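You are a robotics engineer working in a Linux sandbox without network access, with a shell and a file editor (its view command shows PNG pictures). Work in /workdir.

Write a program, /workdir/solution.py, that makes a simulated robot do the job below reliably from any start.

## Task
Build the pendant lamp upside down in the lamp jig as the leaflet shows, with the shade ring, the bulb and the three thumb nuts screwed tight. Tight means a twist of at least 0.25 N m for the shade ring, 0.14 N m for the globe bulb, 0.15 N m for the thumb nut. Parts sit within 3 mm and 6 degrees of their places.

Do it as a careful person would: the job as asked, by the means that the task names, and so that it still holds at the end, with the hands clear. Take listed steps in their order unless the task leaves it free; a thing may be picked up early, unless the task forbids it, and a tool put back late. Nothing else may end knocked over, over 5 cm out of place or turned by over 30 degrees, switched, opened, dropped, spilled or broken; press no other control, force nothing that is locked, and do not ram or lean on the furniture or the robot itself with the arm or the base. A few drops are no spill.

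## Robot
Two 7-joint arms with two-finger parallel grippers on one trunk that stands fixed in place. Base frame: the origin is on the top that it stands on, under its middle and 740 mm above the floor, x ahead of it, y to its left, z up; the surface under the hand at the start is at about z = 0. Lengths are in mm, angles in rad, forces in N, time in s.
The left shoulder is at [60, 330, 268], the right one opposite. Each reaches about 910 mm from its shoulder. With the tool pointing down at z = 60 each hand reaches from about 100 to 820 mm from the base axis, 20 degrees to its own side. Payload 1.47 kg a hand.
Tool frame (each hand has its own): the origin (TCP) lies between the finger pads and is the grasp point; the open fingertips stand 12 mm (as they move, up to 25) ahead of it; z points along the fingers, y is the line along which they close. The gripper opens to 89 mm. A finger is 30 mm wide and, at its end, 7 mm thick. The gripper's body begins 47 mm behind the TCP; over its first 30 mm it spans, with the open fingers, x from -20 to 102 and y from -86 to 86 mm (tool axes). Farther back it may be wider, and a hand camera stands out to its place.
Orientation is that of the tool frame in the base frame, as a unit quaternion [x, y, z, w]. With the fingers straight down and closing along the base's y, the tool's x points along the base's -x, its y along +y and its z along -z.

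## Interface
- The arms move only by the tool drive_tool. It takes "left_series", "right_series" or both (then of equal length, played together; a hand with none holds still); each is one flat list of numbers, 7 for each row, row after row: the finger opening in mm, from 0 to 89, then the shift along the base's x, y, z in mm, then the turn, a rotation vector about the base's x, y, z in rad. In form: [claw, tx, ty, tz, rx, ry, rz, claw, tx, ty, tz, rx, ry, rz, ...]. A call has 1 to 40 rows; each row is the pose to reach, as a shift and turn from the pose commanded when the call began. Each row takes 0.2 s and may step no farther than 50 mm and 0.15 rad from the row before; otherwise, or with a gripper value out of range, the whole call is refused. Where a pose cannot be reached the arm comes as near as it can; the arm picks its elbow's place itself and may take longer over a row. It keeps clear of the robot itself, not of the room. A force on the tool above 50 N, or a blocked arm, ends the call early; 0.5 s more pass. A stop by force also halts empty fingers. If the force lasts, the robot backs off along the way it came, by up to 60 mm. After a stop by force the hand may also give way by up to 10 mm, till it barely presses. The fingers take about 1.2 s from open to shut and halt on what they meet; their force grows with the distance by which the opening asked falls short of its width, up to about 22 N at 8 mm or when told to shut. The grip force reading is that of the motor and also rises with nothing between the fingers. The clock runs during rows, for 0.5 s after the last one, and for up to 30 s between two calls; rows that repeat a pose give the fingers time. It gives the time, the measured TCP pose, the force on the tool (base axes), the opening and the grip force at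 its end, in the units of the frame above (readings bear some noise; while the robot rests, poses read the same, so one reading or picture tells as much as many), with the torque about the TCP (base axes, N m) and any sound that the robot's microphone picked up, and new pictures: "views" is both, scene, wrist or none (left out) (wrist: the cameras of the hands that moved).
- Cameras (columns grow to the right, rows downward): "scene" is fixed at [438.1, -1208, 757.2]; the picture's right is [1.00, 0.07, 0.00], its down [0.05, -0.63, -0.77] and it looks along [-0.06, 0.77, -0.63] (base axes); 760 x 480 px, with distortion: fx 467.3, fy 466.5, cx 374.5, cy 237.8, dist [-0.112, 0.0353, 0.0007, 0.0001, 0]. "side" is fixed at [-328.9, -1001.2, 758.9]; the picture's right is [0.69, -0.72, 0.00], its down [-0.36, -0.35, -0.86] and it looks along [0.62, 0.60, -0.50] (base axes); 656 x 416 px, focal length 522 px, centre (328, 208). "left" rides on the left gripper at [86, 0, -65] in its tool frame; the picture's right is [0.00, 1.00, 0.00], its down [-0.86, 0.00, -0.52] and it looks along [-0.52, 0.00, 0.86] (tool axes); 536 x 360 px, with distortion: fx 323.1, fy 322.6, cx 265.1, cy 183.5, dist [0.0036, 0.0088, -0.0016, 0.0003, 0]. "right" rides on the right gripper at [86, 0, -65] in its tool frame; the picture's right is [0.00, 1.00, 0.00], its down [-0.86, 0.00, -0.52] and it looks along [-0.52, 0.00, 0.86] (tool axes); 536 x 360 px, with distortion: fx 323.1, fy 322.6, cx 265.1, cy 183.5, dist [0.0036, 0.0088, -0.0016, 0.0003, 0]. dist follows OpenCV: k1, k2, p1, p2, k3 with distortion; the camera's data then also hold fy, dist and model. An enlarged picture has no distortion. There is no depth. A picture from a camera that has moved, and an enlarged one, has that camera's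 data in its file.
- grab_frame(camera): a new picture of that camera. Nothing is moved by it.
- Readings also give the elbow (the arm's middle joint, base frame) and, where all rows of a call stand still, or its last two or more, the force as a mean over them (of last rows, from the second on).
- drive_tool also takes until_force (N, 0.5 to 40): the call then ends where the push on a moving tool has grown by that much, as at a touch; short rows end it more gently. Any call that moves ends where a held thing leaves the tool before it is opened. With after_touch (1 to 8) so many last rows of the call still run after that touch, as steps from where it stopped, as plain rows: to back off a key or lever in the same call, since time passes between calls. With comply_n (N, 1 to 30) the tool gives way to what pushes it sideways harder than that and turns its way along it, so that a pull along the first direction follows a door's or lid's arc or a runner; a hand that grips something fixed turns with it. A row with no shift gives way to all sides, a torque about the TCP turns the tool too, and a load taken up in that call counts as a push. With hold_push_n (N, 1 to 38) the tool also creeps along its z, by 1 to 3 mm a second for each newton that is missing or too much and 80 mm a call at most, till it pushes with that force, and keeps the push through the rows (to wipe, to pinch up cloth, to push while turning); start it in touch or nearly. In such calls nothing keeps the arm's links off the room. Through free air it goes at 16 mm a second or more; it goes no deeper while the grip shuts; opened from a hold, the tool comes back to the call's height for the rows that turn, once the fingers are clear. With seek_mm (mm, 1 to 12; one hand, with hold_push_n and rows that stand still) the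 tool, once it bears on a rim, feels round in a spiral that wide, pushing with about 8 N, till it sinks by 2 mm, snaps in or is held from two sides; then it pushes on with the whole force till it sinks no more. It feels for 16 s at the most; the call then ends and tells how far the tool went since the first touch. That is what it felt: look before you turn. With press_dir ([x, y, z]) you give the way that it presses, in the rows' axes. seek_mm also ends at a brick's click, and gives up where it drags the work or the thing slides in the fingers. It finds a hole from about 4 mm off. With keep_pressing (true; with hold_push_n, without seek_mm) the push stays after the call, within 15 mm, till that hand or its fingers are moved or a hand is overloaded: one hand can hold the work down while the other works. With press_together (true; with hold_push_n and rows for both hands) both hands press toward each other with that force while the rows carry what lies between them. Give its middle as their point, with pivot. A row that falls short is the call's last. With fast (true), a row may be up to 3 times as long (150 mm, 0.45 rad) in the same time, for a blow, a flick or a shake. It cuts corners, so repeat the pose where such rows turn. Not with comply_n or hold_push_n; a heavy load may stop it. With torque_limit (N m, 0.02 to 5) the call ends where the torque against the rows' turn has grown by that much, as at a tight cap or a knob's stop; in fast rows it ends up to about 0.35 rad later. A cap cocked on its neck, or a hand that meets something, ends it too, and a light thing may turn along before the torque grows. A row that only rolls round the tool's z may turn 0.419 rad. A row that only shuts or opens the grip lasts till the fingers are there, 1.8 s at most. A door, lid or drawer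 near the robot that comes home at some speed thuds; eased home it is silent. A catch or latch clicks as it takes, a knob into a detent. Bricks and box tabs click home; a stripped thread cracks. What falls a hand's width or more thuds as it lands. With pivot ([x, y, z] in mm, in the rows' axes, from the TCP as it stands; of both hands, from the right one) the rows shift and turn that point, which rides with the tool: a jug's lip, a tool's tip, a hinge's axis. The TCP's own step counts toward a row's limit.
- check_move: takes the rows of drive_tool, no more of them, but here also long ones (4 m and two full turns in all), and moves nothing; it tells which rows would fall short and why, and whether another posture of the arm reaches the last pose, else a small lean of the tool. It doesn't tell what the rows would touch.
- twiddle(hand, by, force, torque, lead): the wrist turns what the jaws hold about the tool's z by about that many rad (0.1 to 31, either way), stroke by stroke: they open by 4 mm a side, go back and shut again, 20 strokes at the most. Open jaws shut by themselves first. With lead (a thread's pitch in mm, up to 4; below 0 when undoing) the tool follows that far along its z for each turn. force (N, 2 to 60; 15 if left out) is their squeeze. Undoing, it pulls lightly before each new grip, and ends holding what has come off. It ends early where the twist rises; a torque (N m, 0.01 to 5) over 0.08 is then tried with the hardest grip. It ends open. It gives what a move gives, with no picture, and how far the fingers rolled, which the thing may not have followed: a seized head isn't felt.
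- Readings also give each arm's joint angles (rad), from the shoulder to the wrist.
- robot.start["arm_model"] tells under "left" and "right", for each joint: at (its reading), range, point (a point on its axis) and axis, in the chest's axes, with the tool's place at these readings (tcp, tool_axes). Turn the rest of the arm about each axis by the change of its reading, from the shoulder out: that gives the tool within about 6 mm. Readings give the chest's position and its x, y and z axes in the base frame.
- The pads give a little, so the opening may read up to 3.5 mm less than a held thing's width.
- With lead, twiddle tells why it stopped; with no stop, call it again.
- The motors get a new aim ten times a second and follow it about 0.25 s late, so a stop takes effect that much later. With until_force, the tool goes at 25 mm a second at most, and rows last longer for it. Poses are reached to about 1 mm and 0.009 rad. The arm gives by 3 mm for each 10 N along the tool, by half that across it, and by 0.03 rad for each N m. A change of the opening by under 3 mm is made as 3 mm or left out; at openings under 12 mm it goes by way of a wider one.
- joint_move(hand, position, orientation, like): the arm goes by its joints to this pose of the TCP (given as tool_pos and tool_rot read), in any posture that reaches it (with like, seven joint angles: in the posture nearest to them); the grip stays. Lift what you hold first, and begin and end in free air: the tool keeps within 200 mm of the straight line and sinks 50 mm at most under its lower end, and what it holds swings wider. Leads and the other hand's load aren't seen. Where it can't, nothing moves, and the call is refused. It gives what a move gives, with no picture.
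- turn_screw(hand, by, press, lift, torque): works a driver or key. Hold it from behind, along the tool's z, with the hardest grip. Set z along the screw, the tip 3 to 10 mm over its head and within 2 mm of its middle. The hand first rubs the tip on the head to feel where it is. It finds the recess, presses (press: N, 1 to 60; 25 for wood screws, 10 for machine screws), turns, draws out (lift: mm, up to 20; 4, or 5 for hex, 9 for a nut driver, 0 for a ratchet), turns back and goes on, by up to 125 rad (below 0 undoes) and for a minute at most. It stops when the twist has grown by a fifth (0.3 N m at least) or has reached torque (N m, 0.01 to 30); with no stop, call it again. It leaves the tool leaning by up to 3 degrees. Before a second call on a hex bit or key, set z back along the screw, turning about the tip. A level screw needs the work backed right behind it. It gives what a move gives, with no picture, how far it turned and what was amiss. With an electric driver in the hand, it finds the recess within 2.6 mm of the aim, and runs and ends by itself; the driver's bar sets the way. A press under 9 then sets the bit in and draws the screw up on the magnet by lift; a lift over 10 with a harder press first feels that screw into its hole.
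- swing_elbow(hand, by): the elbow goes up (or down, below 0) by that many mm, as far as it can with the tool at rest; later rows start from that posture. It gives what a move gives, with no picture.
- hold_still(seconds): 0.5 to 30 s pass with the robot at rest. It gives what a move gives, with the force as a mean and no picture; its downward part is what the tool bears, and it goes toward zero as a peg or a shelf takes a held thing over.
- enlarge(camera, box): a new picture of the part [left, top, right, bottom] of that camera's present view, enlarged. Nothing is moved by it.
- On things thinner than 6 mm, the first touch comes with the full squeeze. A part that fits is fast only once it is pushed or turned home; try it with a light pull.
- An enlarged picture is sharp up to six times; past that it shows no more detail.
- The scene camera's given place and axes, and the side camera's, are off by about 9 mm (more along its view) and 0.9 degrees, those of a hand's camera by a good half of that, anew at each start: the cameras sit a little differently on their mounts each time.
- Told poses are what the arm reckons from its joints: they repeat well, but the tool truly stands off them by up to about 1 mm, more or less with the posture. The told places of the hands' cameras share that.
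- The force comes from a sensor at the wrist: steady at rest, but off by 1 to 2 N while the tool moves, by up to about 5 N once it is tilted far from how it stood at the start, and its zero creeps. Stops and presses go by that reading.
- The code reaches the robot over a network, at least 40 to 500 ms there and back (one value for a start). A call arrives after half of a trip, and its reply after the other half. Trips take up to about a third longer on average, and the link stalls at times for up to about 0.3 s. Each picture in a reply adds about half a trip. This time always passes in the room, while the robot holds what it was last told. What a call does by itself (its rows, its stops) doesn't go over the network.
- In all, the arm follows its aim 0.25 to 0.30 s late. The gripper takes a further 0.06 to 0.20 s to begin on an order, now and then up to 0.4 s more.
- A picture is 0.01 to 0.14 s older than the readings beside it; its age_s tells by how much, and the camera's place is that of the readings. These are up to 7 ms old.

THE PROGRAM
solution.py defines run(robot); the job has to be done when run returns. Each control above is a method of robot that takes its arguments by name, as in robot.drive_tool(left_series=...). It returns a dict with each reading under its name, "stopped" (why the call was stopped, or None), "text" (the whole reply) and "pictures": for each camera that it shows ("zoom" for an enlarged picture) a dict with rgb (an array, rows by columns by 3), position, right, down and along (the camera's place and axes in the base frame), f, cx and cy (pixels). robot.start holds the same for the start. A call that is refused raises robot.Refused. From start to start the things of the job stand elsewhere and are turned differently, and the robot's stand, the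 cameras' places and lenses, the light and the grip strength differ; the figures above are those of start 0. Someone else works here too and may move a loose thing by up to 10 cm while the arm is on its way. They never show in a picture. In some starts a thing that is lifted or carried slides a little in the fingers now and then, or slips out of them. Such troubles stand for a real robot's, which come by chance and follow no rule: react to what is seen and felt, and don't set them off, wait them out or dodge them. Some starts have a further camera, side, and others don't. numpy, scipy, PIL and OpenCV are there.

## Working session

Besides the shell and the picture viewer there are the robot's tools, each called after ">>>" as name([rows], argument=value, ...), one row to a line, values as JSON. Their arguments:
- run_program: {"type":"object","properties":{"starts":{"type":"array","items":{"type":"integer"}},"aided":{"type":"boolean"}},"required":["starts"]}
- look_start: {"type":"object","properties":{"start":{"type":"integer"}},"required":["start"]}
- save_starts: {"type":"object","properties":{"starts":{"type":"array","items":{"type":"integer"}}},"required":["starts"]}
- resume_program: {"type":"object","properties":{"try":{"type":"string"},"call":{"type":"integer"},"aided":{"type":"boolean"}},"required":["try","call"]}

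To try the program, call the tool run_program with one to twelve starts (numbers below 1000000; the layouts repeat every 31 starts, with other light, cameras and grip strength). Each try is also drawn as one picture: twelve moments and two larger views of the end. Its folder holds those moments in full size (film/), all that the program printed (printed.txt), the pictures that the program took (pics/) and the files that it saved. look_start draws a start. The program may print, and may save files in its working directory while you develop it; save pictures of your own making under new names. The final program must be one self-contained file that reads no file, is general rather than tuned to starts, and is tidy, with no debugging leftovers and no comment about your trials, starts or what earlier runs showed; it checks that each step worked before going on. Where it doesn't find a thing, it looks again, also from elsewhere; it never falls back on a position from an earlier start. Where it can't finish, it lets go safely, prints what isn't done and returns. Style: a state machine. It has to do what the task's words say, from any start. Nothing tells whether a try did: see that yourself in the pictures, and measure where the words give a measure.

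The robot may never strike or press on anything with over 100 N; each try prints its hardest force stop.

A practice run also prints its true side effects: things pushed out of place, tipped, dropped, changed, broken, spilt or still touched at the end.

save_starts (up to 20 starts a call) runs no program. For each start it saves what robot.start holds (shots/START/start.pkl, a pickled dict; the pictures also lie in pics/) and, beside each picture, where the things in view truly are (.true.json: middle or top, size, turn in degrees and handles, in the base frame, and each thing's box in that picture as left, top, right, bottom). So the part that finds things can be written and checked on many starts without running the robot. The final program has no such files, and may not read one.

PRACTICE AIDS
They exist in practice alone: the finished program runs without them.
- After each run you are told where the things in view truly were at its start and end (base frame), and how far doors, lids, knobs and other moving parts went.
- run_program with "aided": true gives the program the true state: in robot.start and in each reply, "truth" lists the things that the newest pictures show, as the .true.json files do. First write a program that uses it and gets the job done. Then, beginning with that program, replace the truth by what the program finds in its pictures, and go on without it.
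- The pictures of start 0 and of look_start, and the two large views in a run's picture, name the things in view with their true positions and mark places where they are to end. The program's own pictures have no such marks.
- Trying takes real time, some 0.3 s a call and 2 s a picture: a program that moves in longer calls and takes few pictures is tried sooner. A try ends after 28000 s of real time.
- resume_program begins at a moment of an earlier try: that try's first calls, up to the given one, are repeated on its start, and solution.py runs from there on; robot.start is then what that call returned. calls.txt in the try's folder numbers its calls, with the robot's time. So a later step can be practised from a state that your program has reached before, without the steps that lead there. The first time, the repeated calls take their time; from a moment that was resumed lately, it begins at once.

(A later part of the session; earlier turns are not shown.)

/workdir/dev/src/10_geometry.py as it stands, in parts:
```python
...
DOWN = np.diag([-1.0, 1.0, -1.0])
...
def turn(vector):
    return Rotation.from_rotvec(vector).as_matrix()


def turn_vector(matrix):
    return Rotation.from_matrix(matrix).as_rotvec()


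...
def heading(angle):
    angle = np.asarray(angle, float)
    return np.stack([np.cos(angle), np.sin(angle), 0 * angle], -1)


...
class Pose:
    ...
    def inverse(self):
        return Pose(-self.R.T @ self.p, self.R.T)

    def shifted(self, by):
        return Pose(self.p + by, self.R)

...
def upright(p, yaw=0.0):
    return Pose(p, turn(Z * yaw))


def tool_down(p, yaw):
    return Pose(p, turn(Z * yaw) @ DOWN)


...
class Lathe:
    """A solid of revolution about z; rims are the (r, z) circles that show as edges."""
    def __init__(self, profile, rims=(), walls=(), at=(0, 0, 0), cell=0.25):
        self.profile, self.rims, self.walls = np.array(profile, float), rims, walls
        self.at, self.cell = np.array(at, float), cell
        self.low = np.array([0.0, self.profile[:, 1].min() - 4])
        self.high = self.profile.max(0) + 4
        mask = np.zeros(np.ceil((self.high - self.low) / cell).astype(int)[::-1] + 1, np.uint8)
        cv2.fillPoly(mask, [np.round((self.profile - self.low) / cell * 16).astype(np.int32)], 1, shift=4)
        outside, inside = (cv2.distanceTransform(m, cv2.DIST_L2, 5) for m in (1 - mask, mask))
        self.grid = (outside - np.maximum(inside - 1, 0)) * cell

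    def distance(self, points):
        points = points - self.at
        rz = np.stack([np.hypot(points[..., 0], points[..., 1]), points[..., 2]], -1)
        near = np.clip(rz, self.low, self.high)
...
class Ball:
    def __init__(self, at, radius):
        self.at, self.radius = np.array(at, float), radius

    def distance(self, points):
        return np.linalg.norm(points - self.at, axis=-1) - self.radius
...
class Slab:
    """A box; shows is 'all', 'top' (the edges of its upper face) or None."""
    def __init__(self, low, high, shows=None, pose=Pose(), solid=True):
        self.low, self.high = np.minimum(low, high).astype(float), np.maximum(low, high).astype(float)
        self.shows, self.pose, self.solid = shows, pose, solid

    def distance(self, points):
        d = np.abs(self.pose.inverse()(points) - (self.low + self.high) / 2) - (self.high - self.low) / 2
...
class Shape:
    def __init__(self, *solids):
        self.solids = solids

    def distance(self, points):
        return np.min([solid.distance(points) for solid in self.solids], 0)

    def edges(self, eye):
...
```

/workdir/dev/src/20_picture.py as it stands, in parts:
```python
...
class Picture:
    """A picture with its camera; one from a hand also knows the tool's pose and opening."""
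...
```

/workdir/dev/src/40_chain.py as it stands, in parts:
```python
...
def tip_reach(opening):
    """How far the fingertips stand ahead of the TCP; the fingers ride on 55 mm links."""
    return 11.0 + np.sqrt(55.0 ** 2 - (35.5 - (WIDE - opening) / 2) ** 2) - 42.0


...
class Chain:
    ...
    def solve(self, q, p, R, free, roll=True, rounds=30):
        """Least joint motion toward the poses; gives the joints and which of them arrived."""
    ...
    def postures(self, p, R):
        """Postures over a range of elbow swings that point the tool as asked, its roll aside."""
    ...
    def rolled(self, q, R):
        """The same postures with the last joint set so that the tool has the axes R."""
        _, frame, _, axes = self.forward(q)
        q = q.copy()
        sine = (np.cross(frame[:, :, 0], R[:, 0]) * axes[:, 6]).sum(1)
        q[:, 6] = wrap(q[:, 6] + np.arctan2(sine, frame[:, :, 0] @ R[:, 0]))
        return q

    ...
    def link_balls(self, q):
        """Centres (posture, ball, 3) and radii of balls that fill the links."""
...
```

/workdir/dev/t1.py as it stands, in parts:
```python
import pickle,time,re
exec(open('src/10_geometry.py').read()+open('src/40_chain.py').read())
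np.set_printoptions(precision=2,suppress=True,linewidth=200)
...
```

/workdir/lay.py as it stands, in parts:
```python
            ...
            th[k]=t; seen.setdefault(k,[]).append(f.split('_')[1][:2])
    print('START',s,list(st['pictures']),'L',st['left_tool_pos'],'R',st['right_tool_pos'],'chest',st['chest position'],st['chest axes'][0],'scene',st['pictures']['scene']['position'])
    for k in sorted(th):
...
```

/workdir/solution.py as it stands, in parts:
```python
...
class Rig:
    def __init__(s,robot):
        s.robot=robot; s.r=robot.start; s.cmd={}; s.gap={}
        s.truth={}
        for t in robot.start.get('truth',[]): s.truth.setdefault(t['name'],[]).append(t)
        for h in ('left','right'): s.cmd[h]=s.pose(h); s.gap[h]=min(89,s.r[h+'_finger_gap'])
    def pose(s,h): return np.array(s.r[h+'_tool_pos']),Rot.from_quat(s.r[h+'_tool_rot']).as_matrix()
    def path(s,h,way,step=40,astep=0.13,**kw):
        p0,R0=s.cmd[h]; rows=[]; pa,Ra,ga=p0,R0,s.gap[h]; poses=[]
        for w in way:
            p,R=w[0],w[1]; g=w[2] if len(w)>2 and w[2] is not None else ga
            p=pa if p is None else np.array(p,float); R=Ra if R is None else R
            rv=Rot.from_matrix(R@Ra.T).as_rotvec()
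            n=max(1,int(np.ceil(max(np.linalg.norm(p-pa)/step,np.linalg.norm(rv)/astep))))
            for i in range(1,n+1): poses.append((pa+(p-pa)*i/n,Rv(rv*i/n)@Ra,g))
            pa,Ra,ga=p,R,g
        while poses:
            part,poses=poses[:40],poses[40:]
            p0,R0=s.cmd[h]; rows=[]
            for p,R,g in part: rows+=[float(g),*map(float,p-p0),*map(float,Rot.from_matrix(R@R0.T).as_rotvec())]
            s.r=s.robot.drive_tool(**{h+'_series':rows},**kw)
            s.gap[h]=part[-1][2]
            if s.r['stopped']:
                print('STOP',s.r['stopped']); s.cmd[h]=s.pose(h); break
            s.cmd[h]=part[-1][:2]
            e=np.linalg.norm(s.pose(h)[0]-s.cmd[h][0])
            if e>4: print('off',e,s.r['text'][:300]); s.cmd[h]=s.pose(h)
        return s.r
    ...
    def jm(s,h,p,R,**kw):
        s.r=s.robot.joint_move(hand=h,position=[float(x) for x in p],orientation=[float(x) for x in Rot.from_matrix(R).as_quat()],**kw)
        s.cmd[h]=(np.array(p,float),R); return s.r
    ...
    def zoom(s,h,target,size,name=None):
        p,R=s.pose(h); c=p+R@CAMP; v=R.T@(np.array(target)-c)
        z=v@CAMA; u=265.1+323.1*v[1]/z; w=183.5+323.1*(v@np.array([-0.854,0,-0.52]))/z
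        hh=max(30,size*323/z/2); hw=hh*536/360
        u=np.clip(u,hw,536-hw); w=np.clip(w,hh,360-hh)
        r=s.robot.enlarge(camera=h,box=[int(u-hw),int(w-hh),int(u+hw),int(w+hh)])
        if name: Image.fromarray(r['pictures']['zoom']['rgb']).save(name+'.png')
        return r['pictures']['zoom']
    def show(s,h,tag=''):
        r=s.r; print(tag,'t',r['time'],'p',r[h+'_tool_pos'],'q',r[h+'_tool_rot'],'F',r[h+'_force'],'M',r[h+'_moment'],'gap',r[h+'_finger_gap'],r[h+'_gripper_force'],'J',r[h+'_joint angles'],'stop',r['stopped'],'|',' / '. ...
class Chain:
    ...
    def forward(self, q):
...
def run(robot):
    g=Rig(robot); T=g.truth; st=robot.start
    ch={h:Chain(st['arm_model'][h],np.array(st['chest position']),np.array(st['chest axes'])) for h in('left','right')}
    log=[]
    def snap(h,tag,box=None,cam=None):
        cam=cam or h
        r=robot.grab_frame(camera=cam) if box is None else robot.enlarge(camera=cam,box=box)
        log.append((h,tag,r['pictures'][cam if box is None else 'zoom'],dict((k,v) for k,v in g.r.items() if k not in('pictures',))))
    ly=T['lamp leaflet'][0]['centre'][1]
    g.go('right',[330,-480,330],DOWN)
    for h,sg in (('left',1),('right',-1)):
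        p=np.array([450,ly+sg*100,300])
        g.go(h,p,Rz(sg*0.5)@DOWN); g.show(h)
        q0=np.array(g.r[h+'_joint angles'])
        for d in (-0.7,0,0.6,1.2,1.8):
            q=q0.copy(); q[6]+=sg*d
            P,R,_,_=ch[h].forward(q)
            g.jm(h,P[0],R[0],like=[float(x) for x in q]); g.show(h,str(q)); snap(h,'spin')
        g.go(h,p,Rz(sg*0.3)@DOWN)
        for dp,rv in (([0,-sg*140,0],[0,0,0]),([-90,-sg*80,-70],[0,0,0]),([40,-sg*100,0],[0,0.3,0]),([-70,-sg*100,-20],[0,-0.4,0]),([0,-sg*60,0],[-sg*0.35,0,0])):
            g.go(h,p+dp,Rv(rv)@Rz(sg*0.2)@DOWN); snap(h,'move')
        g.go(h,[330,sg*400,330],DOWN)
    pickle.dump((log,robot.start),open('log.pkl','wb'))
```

View /workdir/pics/m.png

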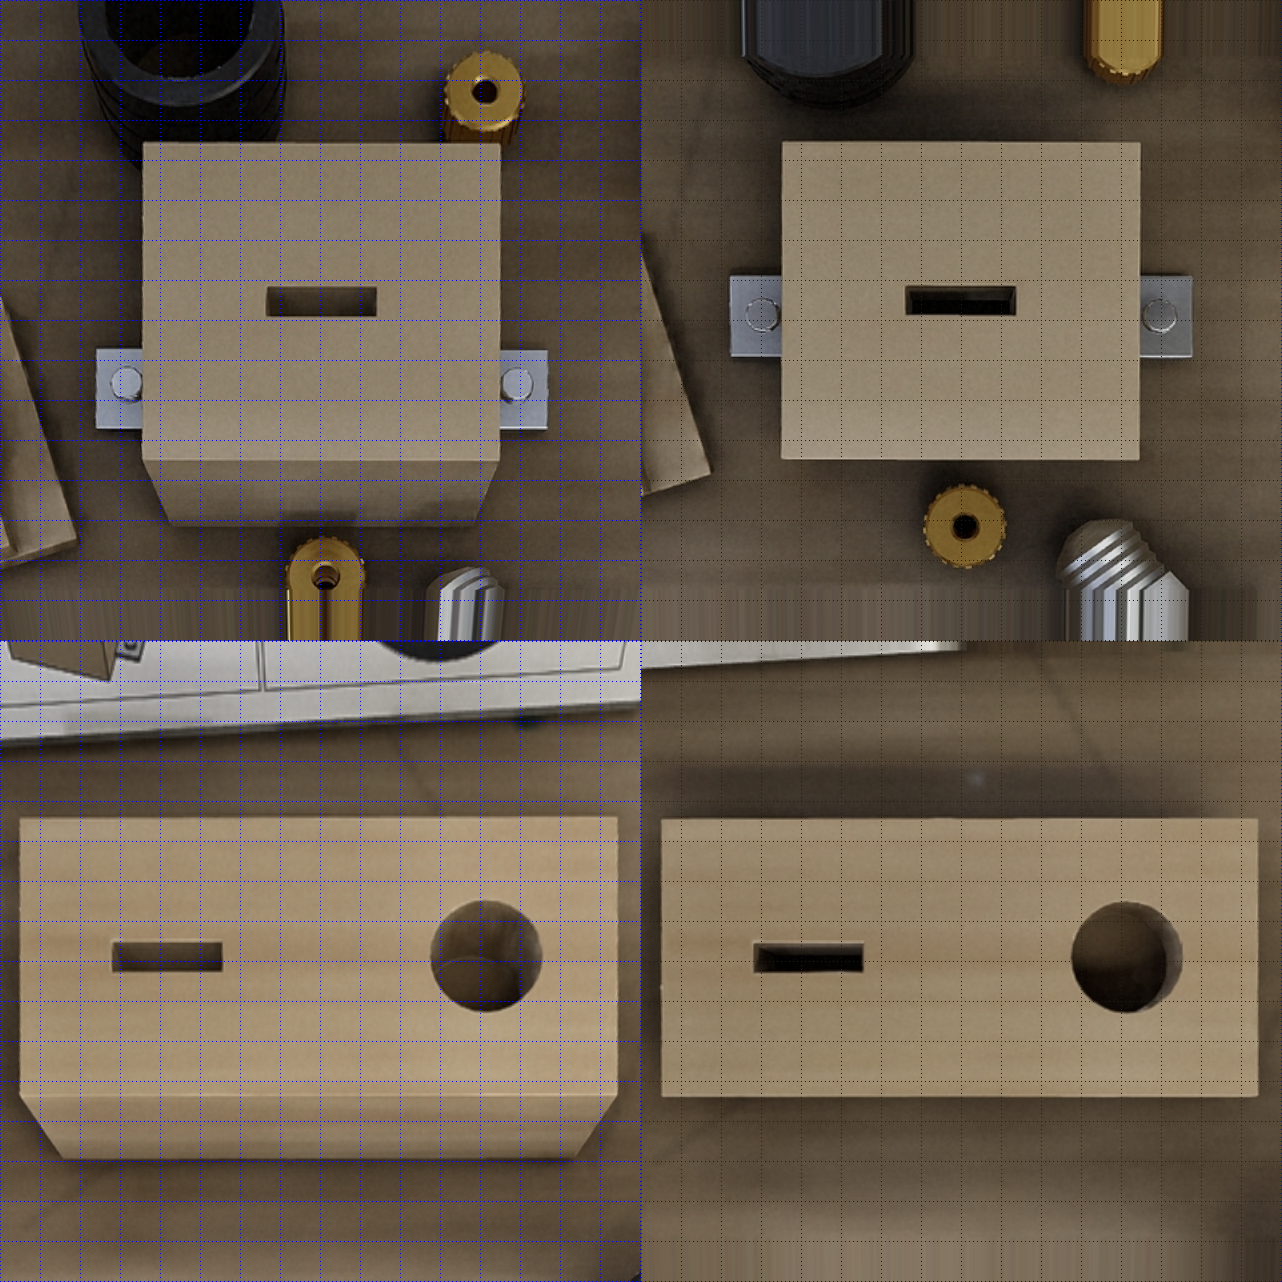

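```bash
cd /workdir/dev; cat > src/15_shapes.py <<'E'


# ---------------------------------------------------------------------------
# The things on the bench; each frame sits at the middle of the underside
# ---------------------------------------------------------------------------

def tube(inner, outer, height, rims, walls=True):
    profile = [(inner, 0), (outer, 0), (outer, height), (inner, height)]
    return Shape(Lathe(profile, rims, [((outer, 1), (outer, height - 1))] if walls else ()))


JIG_TOP, TAB, SOCKET_TOP = 45.0, 26.0, 102.0
SHADE_RIM, STUD_CIRCLE, STUD_TOP = 80.0, 109.0, 94.0
GLOBE, GLOBE_RADIUS = 61.0, 23.0
THIRDS = np.radians([0, 120, 240])
LEAFLET_LEAN = turn(Y * np.radians(35))

SHAPES = {
    'jig': Shape(Slab((-45, -40, 0), (45, 40, JIG_TOP), 'top'), Slab((-60, -11, 0), (60, 11, 6)),
                 Slab((-13.8, -3.7, 20), (13.8, 3.7, JIG_TOP), 'top', solid=False)),
    'block': Shape(Slab((-75, -35, 0), (75, 35, 38), 'top')),
    'rest': Shape(Slab((-37.5, -37.5, 0), (37.5, 37.5, 8))),
    'leaflet': Shape(Slab((0, -212, 0), (5, 212, 322), pose=Pose(R=LEAFLET_LEAN)), Slab((0, -212, 0), (200, 212, 5))),
    'socket': Shape(Lathe([(0, TAB), (24, TAB), (24, 30), (19, 30), (19, SOCKET_TOP), (13.5, SOCKET_TOP), (13.5, 75), (0, 75)],
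                          [(18.9, 101), (24, 30), (24, TAB)], [((19, 32), (19, 100))]),
                    Slab((-13, -3, 0), (13, 3, TAB))),
    'sleeve': tube(19.6, 27, 32, [(19.6, 31), (27, 31)]),
    'collar': tube(19.6, 29, 12, [(19.6, 11), (29, 11)]),
    'washer': tube(19.6, 28, 4, [(19.6, 4), (28, 4)], walls=False),
    'ring': tube(19.4, 28, 14, [(19.4, 13), (28, 13)]),
    'nut': tube(3.3, 11, 16, [(3.3, 15), (11, 15)]),
    'bulb': Shape(Ball((0, 0, GLOBE), GLOBE_RADIUS), Lathe([(0, 0), (13, 0), (13, 22), (21, 50), (0, 50)])),
    'shade': Shape(Lathe([(19.7, 0), (50, 0), (85, 35), (100, 77), (120, 77), (120, 80), (98, 80), (83, 37), (49, 3), (19.7, 3)],
                         [(98, 80), (120, 80), (19.7, 2)], cell=0.5)),
    'guard': Shape(Lathe([(0, 50), (60, 38), (95, 0), (118, 0), (118, 4), (98, 12), (62, 44), (12, 55), (12, 70), (0, 70)], cell=0.5)),
}


class Thing:
    def __init__(self, kind, pose):
        self.kind, self.pose, self.shape = kind, pose, SHAPES[kind]

    def distance(self, points):
        return self.shape.distance(self.pose.inverse()(points))
E
cat > src/50_arm.py <<'E'


# ---------------------------------------------------------------------------
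# One arm: readings, straight moves, planned travel
# ---------------------------------------------------------------------------

class Trouble(Exception):
    """A step did not work as planned; the bench has to be looked at again."""


class Slipped(Trouble):
    """What the hand held has left it."""


def log(*words):
    print(*words)


class Bench:
    """What is known of the room and of the things in it."""

    def __init__(self):
        self.things = []
        self.left_wall, self.front_wall = 520.0, 700.0

    def all(self, kind):
        return [thing for thing in self.things if thing.kind == kind]

    def one(self, kind):
        return next(iter(self.all(kind)), None)

    def distance(self, points, ignore=()):
        """Distance to the nearest thing."""
        distance = np.full(points.shape[:-1], 200.0)
        for thing in self.things:
            near = np.linalg.norm(points - thing.pose.p, axis=-1) < thing.shape.extent + 120
            if thing not in ignore and near.any():
                distance[near] = np.minimum(distance[near], thing.distance(points[near]))
        return distance

    def wall_distance(self, points):
        return np.minimum(self.left_wall - points[..., 1], self.front_wall - points[..., 0])


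def mast_distance(points):
    foot = np.hypot(np.maximum(np.hypot(points[..., 0], points[..., 1]) - 65, 0), np.maximum(points[..., 2] - 140, 0))
    return np.minimum(foot, np.hypot(points[..., 0] + 20, points[..., 1]) - 35)


def column_distance(points, shoulder):
    return np.hypot(np.hypot(points[..., 0] - shoulder[0], points[..., 1] - shoulder[1]),
                    np.maximum(points[..., 2] - shoulder[2], 0)) - np.where(points[..., 2] > 160, 105, 70)


class Arm:
    def __init__(self, link, side, bench):
        self.link, self.side, self.bench = link, side, bench
        start = link.reading
        chest = Pose(start['chest position'], np.array(start['chest axes']).T)
        self.chain = Chain(start['arm_model'][side], chest)
        self.other = None
        self.mount = NOMINAL_MOUNT
        self.opening = min(89.0, self.gap)
        self.load = self.grasp = None
        self.parked = False

    def read(self, name):
        return np.array(self.link.reading[f'{self.side}_{name}'], float)

    pose = property(lambda self: Pose(self.read('tool_pos'), Rotation.from_quat(self.read('tool_rot')).as_matrix()))
    joints = property(lambda self: self.read('joint angles'))
    gap = property(lambda self: float(self.read('finger_gap')))
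    force = property(lambda self: self.read('force'))
    moment = property(lambda self: self.read('moment'))

    # -- pictures

    def look(self, box=None):
        if box is None:
            data = self.link.call('grab_frame', camera=self.side)['pictures'][self.side]
        else:
            data = self.link.call('enlarge', camera=self.side, box=[int(v) for v in box])['pictures']['zoom']
        return Picture(data, self.pose.p, self.mount, self.gap)

    # -- straight moves

    def play(self, rows, **options):
        """Plays rows of (opening, shift, turn vector); gives why the call was stopped, if it was."""
        series = [float(v) for opening, shift, spin in rows for v in (opening, *shift, *spin)]
        self.parked = False
        return self.link.call('drive_tool', **{self.side + '_series': series}, **options)['stopped']

    def shift(self, by, spin=(0, 0, 0), step=45.0, opening=None, rest=0, **options):
        self.opening = self.opening if opening is None else float(np.clip(opening, 0, 89))
        by, spin = np.array(by, float), np.array(spin, float)
        count = int(max(1, np.ceil(np.linalg.norm(by) / step), np.ceil(np.linalg.norm(spin) / 0.14)))
        calls = -(-count // (40 - rest))
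        count = -(-count // calls)
        for _ in range(calls):
            shares = np.minimum(np.arange(1, count + rest + 1), count) / count / calls
            stopped = self.play([(self.opening, by * share, spin * share) for share in shares], **options)
            if stopped:
                return stopped
        return None

    def drive(self, goal, **options):
        now = self.pose
        return self.shift(goal.p - now.p, turn_vector(goal.R @ now.R.T), **options)

    def set_opening(self, opening):
        self.shift((0, 0, 0), opening=opening, rest=1)
        return self.gap

    # -- clearance

    def hand_balls(self, opening=None):
        balls = hand_balls(self.gap if opening is None else opening)
        if self.load is not None:
            balls = np.vstack([balls, np.column_stack([self.grasp(self.load.shape.hull), np.zeros(len(self.load.shape.hull))])])
        return balls

    def bulk(self, q, balls):
        """Centres and radii of the balls of the links, and of the hand, in these postures."""
        place, frame, _, _ = self.chain.forward(q)
        return self.chain.link_balls(q), (balls[:, :3] @ frame.transpose(0, 2, 1) + place[:, None], balls[:, 3])

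    def room(self, q, balls=None, ignore=(), mind_other=True):
        """Least clearances in these postures: of the hand from things, and of all else from all else."""
        (links, link_radii), (hand, hand_radii) = self.bulk(q, self.hand_balls() if balls is None else balls)
        ignore = (*ignore, self.load)
        from_things = (self.bench.distance(hand, ignore) - hand_radii).min(1)
        big = hand_radii > 8
        centres, radii = np.hstack([links, hand[:, big]]), np.append(link_radii, hand_radii[big])
        free = np.minimum(self.bench.wall_distance(centres), mast_distance(centres))
        free = np.minimum(free, column_distance(centres, self.other.chain.shoulder))
        free[:, 7:] = np.minimum(free[:, 7:], column_distance(centres[:, 7:], self.chain.shoulder))
        free[:, :10] = np.minimum(free[:, :10], np.minimum(self.bench.distance(links, ignore), links[..., 2]))
        if mind_other:
            (far_links, far_link_radii), (far_hand, far_radii) = self.other.bulk(self.other.joints, self.other.hand_balls())
            far = np.vstack([far_links[0], far_hand[0][far_radii > 8]])
            apart = np.linalg.norm(centres[:, :, None] - far, axis=-1) - np.append(far_link_radii, far_radii[far_radii > 8])
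            free = np.minimum(free, apart.min(2))
        return from_things, (free - radii).min(1)

    # -- planned travel

    def follow(self, q, goal):
        """The joints that a straight move from q to the goal would end in, or None."""
        place, frame, _, _ = self.chain.forward(q)
        spin = turn_vector(goal.R @ frame[0].T)
        count = int(max(1, np.linalg.norm(goal.p - place[0]) / 50, np.linalg.norm(spin) / 0.2))
        q = np.atleast_2d(q)
        for share in np.arange(1, count + 1) / count:
            q, arrived = self.chain.solve(q, place[0] + (goal.p - place[0]) * share, turn(spin * share) @ frame[0],
                                          list(range(7)), rounds=8)
            if not arrived[0] or self.chain.slack(q).min() < -0.02 or q[0, 3] < 0.42:
                return None
        return q[0]

    def options(self, goals, costs=None, balls=None, ignore=(), mind_other=False):
        """(cost, goal, joints) for the goals in reach, best first; the goals differ only in their roll."""
        base = self.chain.postures(goals[0].p, goals[0].R)
        if not len(base):
            return []
        q = np.vstack([self.chain.rolled(base, goal.R) for goal in goals])
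        index = np.repeat(np.arange(len(goals)), len(base))
        _, free = self.room(q, balls, ignore, mind_other)
        slack = self.chain.slack(q)
        cost = (0.5 * q[:, 2] ** 2 + 0.04 * np.abs(q - self.joints).sum(1) + np.maximum(0, 50 - free) / 20
                + 6 * np.maximum(0, 0.45 - slack[:, 6]) + 6 * np.maximum(0, 0.25 - slack[:, :6].min(1))
                + 3 * np.maximum(0, 0.9 - q[:, 3]) + (0 if costs is None else np.asarray(costs)[index]))
        usable = (free > 0) & (slack.min(1) > 0.05) & (q[:, 3] > 0.45) & np.isfinite(cost)
        return [(cost[k], goals[index[k]], q[k]) for k in np.argsort(cost) if usable[k]]

    def swing_is_clear(self, start, end, ignore=()):
        shares = np.linspace(0, 1, int(4 + np.abs(end - start).max() / 0.1))[:, None]
        from_things, free = self.room(start + (end - start) * shares, ignore=ignore)
        lowest = self.bulk(start + (end - start) * shares, self.hand_balls())[1][0][..., 2].min()
        return min(from_things.min(), lowest) > 15 and free.min() > min(10, free[0] - 3, free[-1] - 3)

    def route(self, goal, q):
        """The lowest way to the goal: straight up, over by the joints, straight down."""
        now = self.pose
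        for by_way_of in (None, self.home()):
            for height in np.arange(min(now.p[2], goal.p[2]), 420, 30):
                up, over = (pose.shifted(Z * max(0, height - pose.p[2])) for pose in (now, goal))
                stops = [self.follow(self.joints, up), self.follow(q, over)]
                if stops[0] is None or stops[1] is None:
                    break
                stops[1:1] = [] if by_way_of is None else [by_way_of]
                if all(self.swing_is_clear(a, b) for a, b in zip(stops, stops[1:])):
                    return up, stops[1:], over
        return None

    def home(self):
        bearing = -0.35 * np.sign(self.chain.shoulder[1])
        place = self.chain.shoulder * (1, 1, 0) + 400 * heading(bearing) + 370 * Z
        q = self.chain.postures(place, DOWN)
        return q[np.abs(q[:, 2]).argmin()]

    def travel(self, goal, q):
        """Brings the tool to the goal, in the posture q; False if there is no clear way."""
        route = self.route(goal, q)
        if route is None:
            return False
        up, stops, over = route
        if up.p[2] > self.pose.p[2] + 2:
            self.expect(self.drive(up))
        for stop in stops:
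            place, frame, _, _ = self.chain.forward(stop)
            pose = over if stop is stops[-1] else Pose(place[0], frame[0])
            try:
                self.parked = False
                self.expect(self.link.call(
                    'joint_move', hand=self.side, position=pose.p.tolist(), like=stop.tolist(),
                    orientation=Rotation.from_matrix(pose.R).as_quat().tolist())['stopped'])
            except self.link.Refused as refusal:
                log('refused', refusal)
                return False
        if over.p[2] > goal.p[2] + 2:
            self.expect(self.drive(goal))
        return np.linalg.norm(self.pose.p - goal.p) < 6

    def expect(self, stopped):
        """Raises unless a free move ran to its end."""
        if stopped:
            raise Trouble(stopped)

    def go(self, goals, costs=None, then=(), **kw):
        """Travels to the best of the goals from which the shifts in 'then' can be driven too."""
        tried = 0
        for _, goal, q in self.options(goals, costs, **kw)[:40]:
            if all(self.follow(q, goal.shifted(by)) is not None for by in then):
                if self.travel(goal, q):
                    return goal
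                tried += 1
                if tried > 5:
                    break
        raise Trouble(f'the {self.side} hand finds no way to {goals[0].p.round()}')

    def park(self):
        if not self.parked:
            outward = np.sign(self.chain.shoulder[1])
            place = self.chain.shoulder * (1, 1, 0) + 430 * heading(0.1 if outward > 0 else -1.0) + 370 * Z
            self.go([tool_down(place, yaw) for yaw in YAWS])
            self.parked = True


YAWS = np.radians(np.arange(0, 360, 15))


class Link:
    """The robot, with its newest readings."""

    def __init__(self, robot):
        self.robot, self.Refused = robot, robot.Refused
        self.reading = dict(robot.start)

    def call(self, control, **arguments):
        reply = getattr(self.robot, control)(**arguments)
        if 'time' in reply and 'left_tool_pos' in reply:
            self.reading = reply
        return reply
E
python3 - <<'E'
s=open('src/10_geometry.py').read()
s=s.replace('''        self.solids = solids

''','''        self.solids = solids
        self.hull = np.vstack([solid.hull for solid in solids])
        self.extent = np.linalg.norm(self.hull, axis=1).max()

''')
s=s.replace('''        self.grid = (outside - np.maximum(inside - 1, 0)) * cell
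''','''        self.grid = (outside - np.maximum(inside - 1, 0)) * cell
        around = heading(np.linspace(0, 2 * np.pi, 8 + int(self.high[0] / 8), endpoint=False))
        corners = cv2.convexHull(self.profile.astype(np.float32))[:, 0]
        self.hull = np.vstack([r * around + z * Z for r, z in corners if r > 0.4 * self.high[0]]) + self.at
''')
s=s.replace('''        self.at, self.radius = np.array(at, float), radius
''','''        self.at, self.radius = np.array(at, float), radius
        self.hull = self.at + radius * np.vstack([np.eye(3), -np.eye(3)])
''')
s=s.replace('''        self.shows, self.pose, self.solid = shows, pose, solid
''','''        self.shows, self.pose, self.solid = shows, pose, solid
        self.hull = pose(self.low + (self.high - self.low) * np.array(list(np.ndindex(2, 2, 2))))
''')
open('src/10_geometry.py','w').write(s)
E
cat > rig.py <<'E'


# ---- development rig
import pickle
from PIL import Image
np.set_printoptions(precision=2, suppress=True, linewidth=200)
LOGF = open('log.txt', 'w')
def log(*w):
    print(*w, file=LOGF, flush=True)
_call = Link.call
def _logged(self, control, **a):
    r = _call(self, control, **a)
    self.n = getattr(self, 'n', 0) + 1
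    if 'left_tool_pos' in r:
        hs = [a['hand']] if 'hand' in a else [h for h in ('left', 'right') if h + '_series' in a] or ['left', 'right']
        extra = ' / '.join(l for l in r['text'].split('\n') if not l.startswith(('left_', 'right_', 'chest', 'time', 'stops so far', 'hardest')) and 'joints allow' not in l)
        for h in hs:
            log(f"  #{self.n} {r['time']} {control[:5]} {h[0]} p{r[h+'_tool_pos']} F{r[h+'_force']} M{r[h+'_moment']} g{r[h+'_finger_gap']}/{r[h+'_gripper_force']}".replace(', ', ','), {k: v for k, v in a.items() if not k.endswith('series') and k not in ('hand', 'position', 'orientation', 'like')} or '', extra)
    return r
Link.call = _logged
NAMES = {'lamp socket': 'socket', 'neck sleeve': 'sleeve', 'brass collar': 'collar', 'dome shade': 'shade', 'heat washer': 'washer', 'wire guard': 'guard', 'shade ring': 'ring', 'globe bulb': 'bulb', 'thumb nut': 'nut', 'socket block': 'block', 'washer rest': 'rest', 'lamp leaflet': 'leaflet'}
def true_thing(t):
    k = NAMES[t['name']]; c = np.array(t['centre']); yaw = np.radians(t['yaw'])
    if k == 'leaflet':
        return Thing(k, upright(c * (1, 1, 0) - 96.5 * heading(yaw + np.pi / 2), yaw + np.pi / 2))
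    return Thing(k, upright(c - Z * t['size'][2] / 2, yaw))
def setup(robot, truth=None):
    link = Link(robot); bench = Bench()
    if 'arm_model' not in link.reading: link.reading['arm_model'] = ARM_MODEL
    L, R = Arm(link, 'left', bench), Arm(link, 'right', bench); L.other, R.other = R, L
    bench.things = [true_thing(t) for t in (truth or robot.start['truth'])]
    bench.front_wall = bench.one('leaflet').pose.p[0] + 205
    bench.left_wall = max(520, bench.one('shade').pose.p[1] + 200)
    return link, bench, L, R
def true_now(link, *kinds):
    r = link.call('grab_frame', camera='scene')
    for t in r['truth']:
        if NAMES.get(t['name']) in kinds: log('   TRUE', t['name'], t['centre'], 'yaw', t['yaw'], 'tilt', t['tilt'])
SAVED = {}
def keep(name, pic):
    SAVED[name] = dict(pic.__dict__, camera=(pic.camera.p, pic.camera.R), tool=pic.tool and (pic.tool.p, pic.tool.R))
    Image.fromarray(pic.rgb).save(name + '.png'); pickle.dump(SAVED, open('saved.pkl', 'wb'))
def zoom_on(arm, point, size):
    cam = arm.pose * arm.mount; v = cam.inverse()(point)
    u, w = 265.1 + 323.1 * v[0] / v[2], 183.5 + 323.1 * v[1] / v[2]
    hh = np.clip(size * 323 / v[2] / 2, 30, 180); hw = hh * 536 / 360
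    u = np.clip(u, hw, 536 - hw); w = np.clip(w, hh, 360 - hh)
    return arm.look([u - hw, w - hh, u + hw, w + hh])
def mount_of(c): return Pose(NOMINAL_MOUNT.p + c[:3], turn(np.array(c[3:6]) / 1000) @ NOMINAL_MOUNT.R)
CAL0 = {'left': [1.563, -1.376, -2.663, -4.465, 5.147, -1.43], 'right': [2.917, 1.294, -11.692, -4.087, -4.354, 1.089]}
E
cat > e4.py <<'E'
def run(robot):
    link,bench,L,R=setup(robot)
    for a in(L,R): a.mount=mount_of(CAL0[a.side])
    bench.things.append(Thing('jig',upright((405,-130,0),np.pi/2)))
    L.park()
    def pick(a,t,tipz,w,yaws=YAWS,at=None):
        c=t.pose.p if at is None else np.array(at)
        p=np.r_[c[:2],tipz+tip_reach(w)]
        goal=a.go([tool_down(p+Z*110,y) for y in yaws],then=[-Z*110])
        keep(t.kind+'_hover',a.look())
        a.drive(goal.shifted(-Z*110),opening=w+20)
        a.set_opening(w-9); a.load=t; a.grasp=a.pose.inverse()*t.pose
        a.shift(Z*80,rest=3); keep(t.kind+'_held',a.look())
    s=bench.one('socket'); pick(R,s,80,38,[s.pose.yaw+np.pi/2,s.pose.yaw-np.pi/2])
    R.go([tool_down((330,-230,330),np.pi/2+np.pi)])
    # left looks sideways at it
    view=Pose((330,40,300),turn(X*-1.0)@tool_down((0,0,0),-np.pi/2).R)
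    L.go([view])
    keep('side_full',L.look())
    keep('sock1',zoom_on(L,R.pose.p+(0,0,-45),130))
    keep('grip1',zoom_on(L,R.pose.p+(0,0,70),200))
    R.drive(tool_down(R.pose.p,np.pi))
    keep('sock2',zoom_on(L,R.pose.p+(0,0,-45),130))
    keep('grip2',zoom_on(L,R.pose.p+(0,0,70),200))
    L.park()
    # socket into the jig
    true_now(link,'socket')
    g=R.grasp; opts=[upright((405,-130,JIG_TOP+8),y)*g.inverse() for y in(np.pi/2,-np.pi/2)]
    goal=R.go(opts,then=[-Z*40]); R.drive(goal)
    keep('sock_over',R.look()); true_now(link,'socket')
    R.shift(-Z*42,step=5,until_force=5)
    true_now(link,'socket')
    R.set_opening(60); R.load=None; R.shift(Z*100)
    keep('sock_in',R.look()); true_now(link,'socket')
E
cat > mk.sh <<'E'
#!/bin/bash
# mk.sh experiment.py : library + rig + experiment -> solution.py
cd /workdir/dev; cat $(ls src/*.py | grep -v '/9') rig.py $1 > ../solution.py; python3 -m py_compile ../solution.py
E
chmod +x mk.sh; ./mk.sh e4.py
```

```text
(no output)
```

>>> run_program(starts=[0], aided=true)

```text
start 0: the program ran to its end; ended at 35 s after 28 calls; force stops 0; side effects: none; picture: runs/008_start0/film.png
truly, at the start (base frame, mm): lamp socket middle [387.0, -407.0, 51.0], turned -43.0 degrees; neck sleeve middle [492.0, -92.0, 16.0], turned -145.0 degrees; brass collar middle [132.0, -182.0, 6.0], turned -63.0 degrees; dome shade middle [530.0, 261.0, 47.0], turned -130.0 degrees; heat washer middle [384.0, -11.0, 17.0], turned -72.0 degrees; wire guard middle [572.0, -631.0, 34.0], turned 39.0 degrees; shade ring middle [241.0, 95.0, 7.0], turned -123.0 degrees; globe bulb middle [311.0, -187.0, 20.0], turned 36.0 degrees; thumb nut middle [345.0, -131.0, 8.0], turned 23.0 degrees; thumb nut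 middle [319.0, -385.0, 8.0], turned 21.0 degrees; thumb nut middle [483.0, -176.0, 8.0], turned 51.0 degrees; socket block middle [485.0, -310.0, 19.0], turned -90.0 degrees; washer rest middle [384.0, -11.0, 8.0], turned -72.0 degrees; lamp leaflet middle [663.0, -188.0, 133.0], turned -87.0 degrees
truly, at the end (base frame, mm): lamp socket middle [405.0, -130.0, 66.0], turned 90.0 degrees; neck sleeve middle [492.0, -92.0, 16.0], turned -145.0 degrees; brass collar middle [132.0, -182.0, 6.0], turned -63.0 degrees; dome shade middle [530.0, 261.0, 47.0], turned -130.0 degrees; heat washer middle [384.0, -11.0, 17.0], turned -72.0 degrees; wire guard middle [572.0, -631.0, 34.0], turned 39.0 degrees; shade ring middle [241.0, 95.0, 7.0], turned -123.0 degrees; globe bulb middle [311.0, -187.0, 20.0], turned 36.0 degrees; thumb nut middle [345.0, -131.0, 8.0], turned 23.0 degrees; thumb nut middle [319.0, -385.0, 8.0], turned 21.0 degrees; thumb nut middle [483.0, -176.0, 8.0], turned 51.0 degrees; washer rest middle [384.0, -11.0, 8.0], turned -72.0 degrees; socket block middle [485.0, -310.0, 19.0], turned -90.0 degrees; lamp leaflet middle [663.0, -188.0, 133.0], turned -87.0 degrees
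```

```bash
cd /workdir; ls; ls dev dev/src runs; wc -l dev/src/* dev/*.py
```

```text
__pycache__
dev
lay.py
lay.txt
mont.py
pics
runs
shots
solution.py
start0
dev:
ba.py
base.py
cal007.pkl
dl.py
e1.py
e2.py
e3.py
e4.py
fing.py
fing2.py
g1.py
kin0.py
mk.sh
rig.py
src
t1.py
t_kin.py

dev/src:
10_geometry.py
15_shapes.py
20_picture.py
40_chain.py
50_arm.py

runs:
003_start0
004_start10
005_start0
006_start0
006_start4
006_start9
007_start0
007_start1
007_start12
007_start2
007_start3
007_start7
008_start0
  188 dev/src/10_geometry.py
   44 dev/src/15_shapes.py
   50 dev/src/20_picture.py
  112 dev/src/40_chain.py
  263 dev/src/50_arm.py
   80 dev/ba.py
   51 dev/base.py
   26 dev/dl.py
   28 dev/e1.py
   20 dev/e2.py
   23 dev/e3.py
   34 dev/e4.py
   56 dev/fing.py
   52 dev/fing2.py
   25 dev/g1.py
   23 dev/kin0.py
   50 dev/rig.py
    8 dev/t1.py
   26 dev/t_kin.py
 1159 total
```

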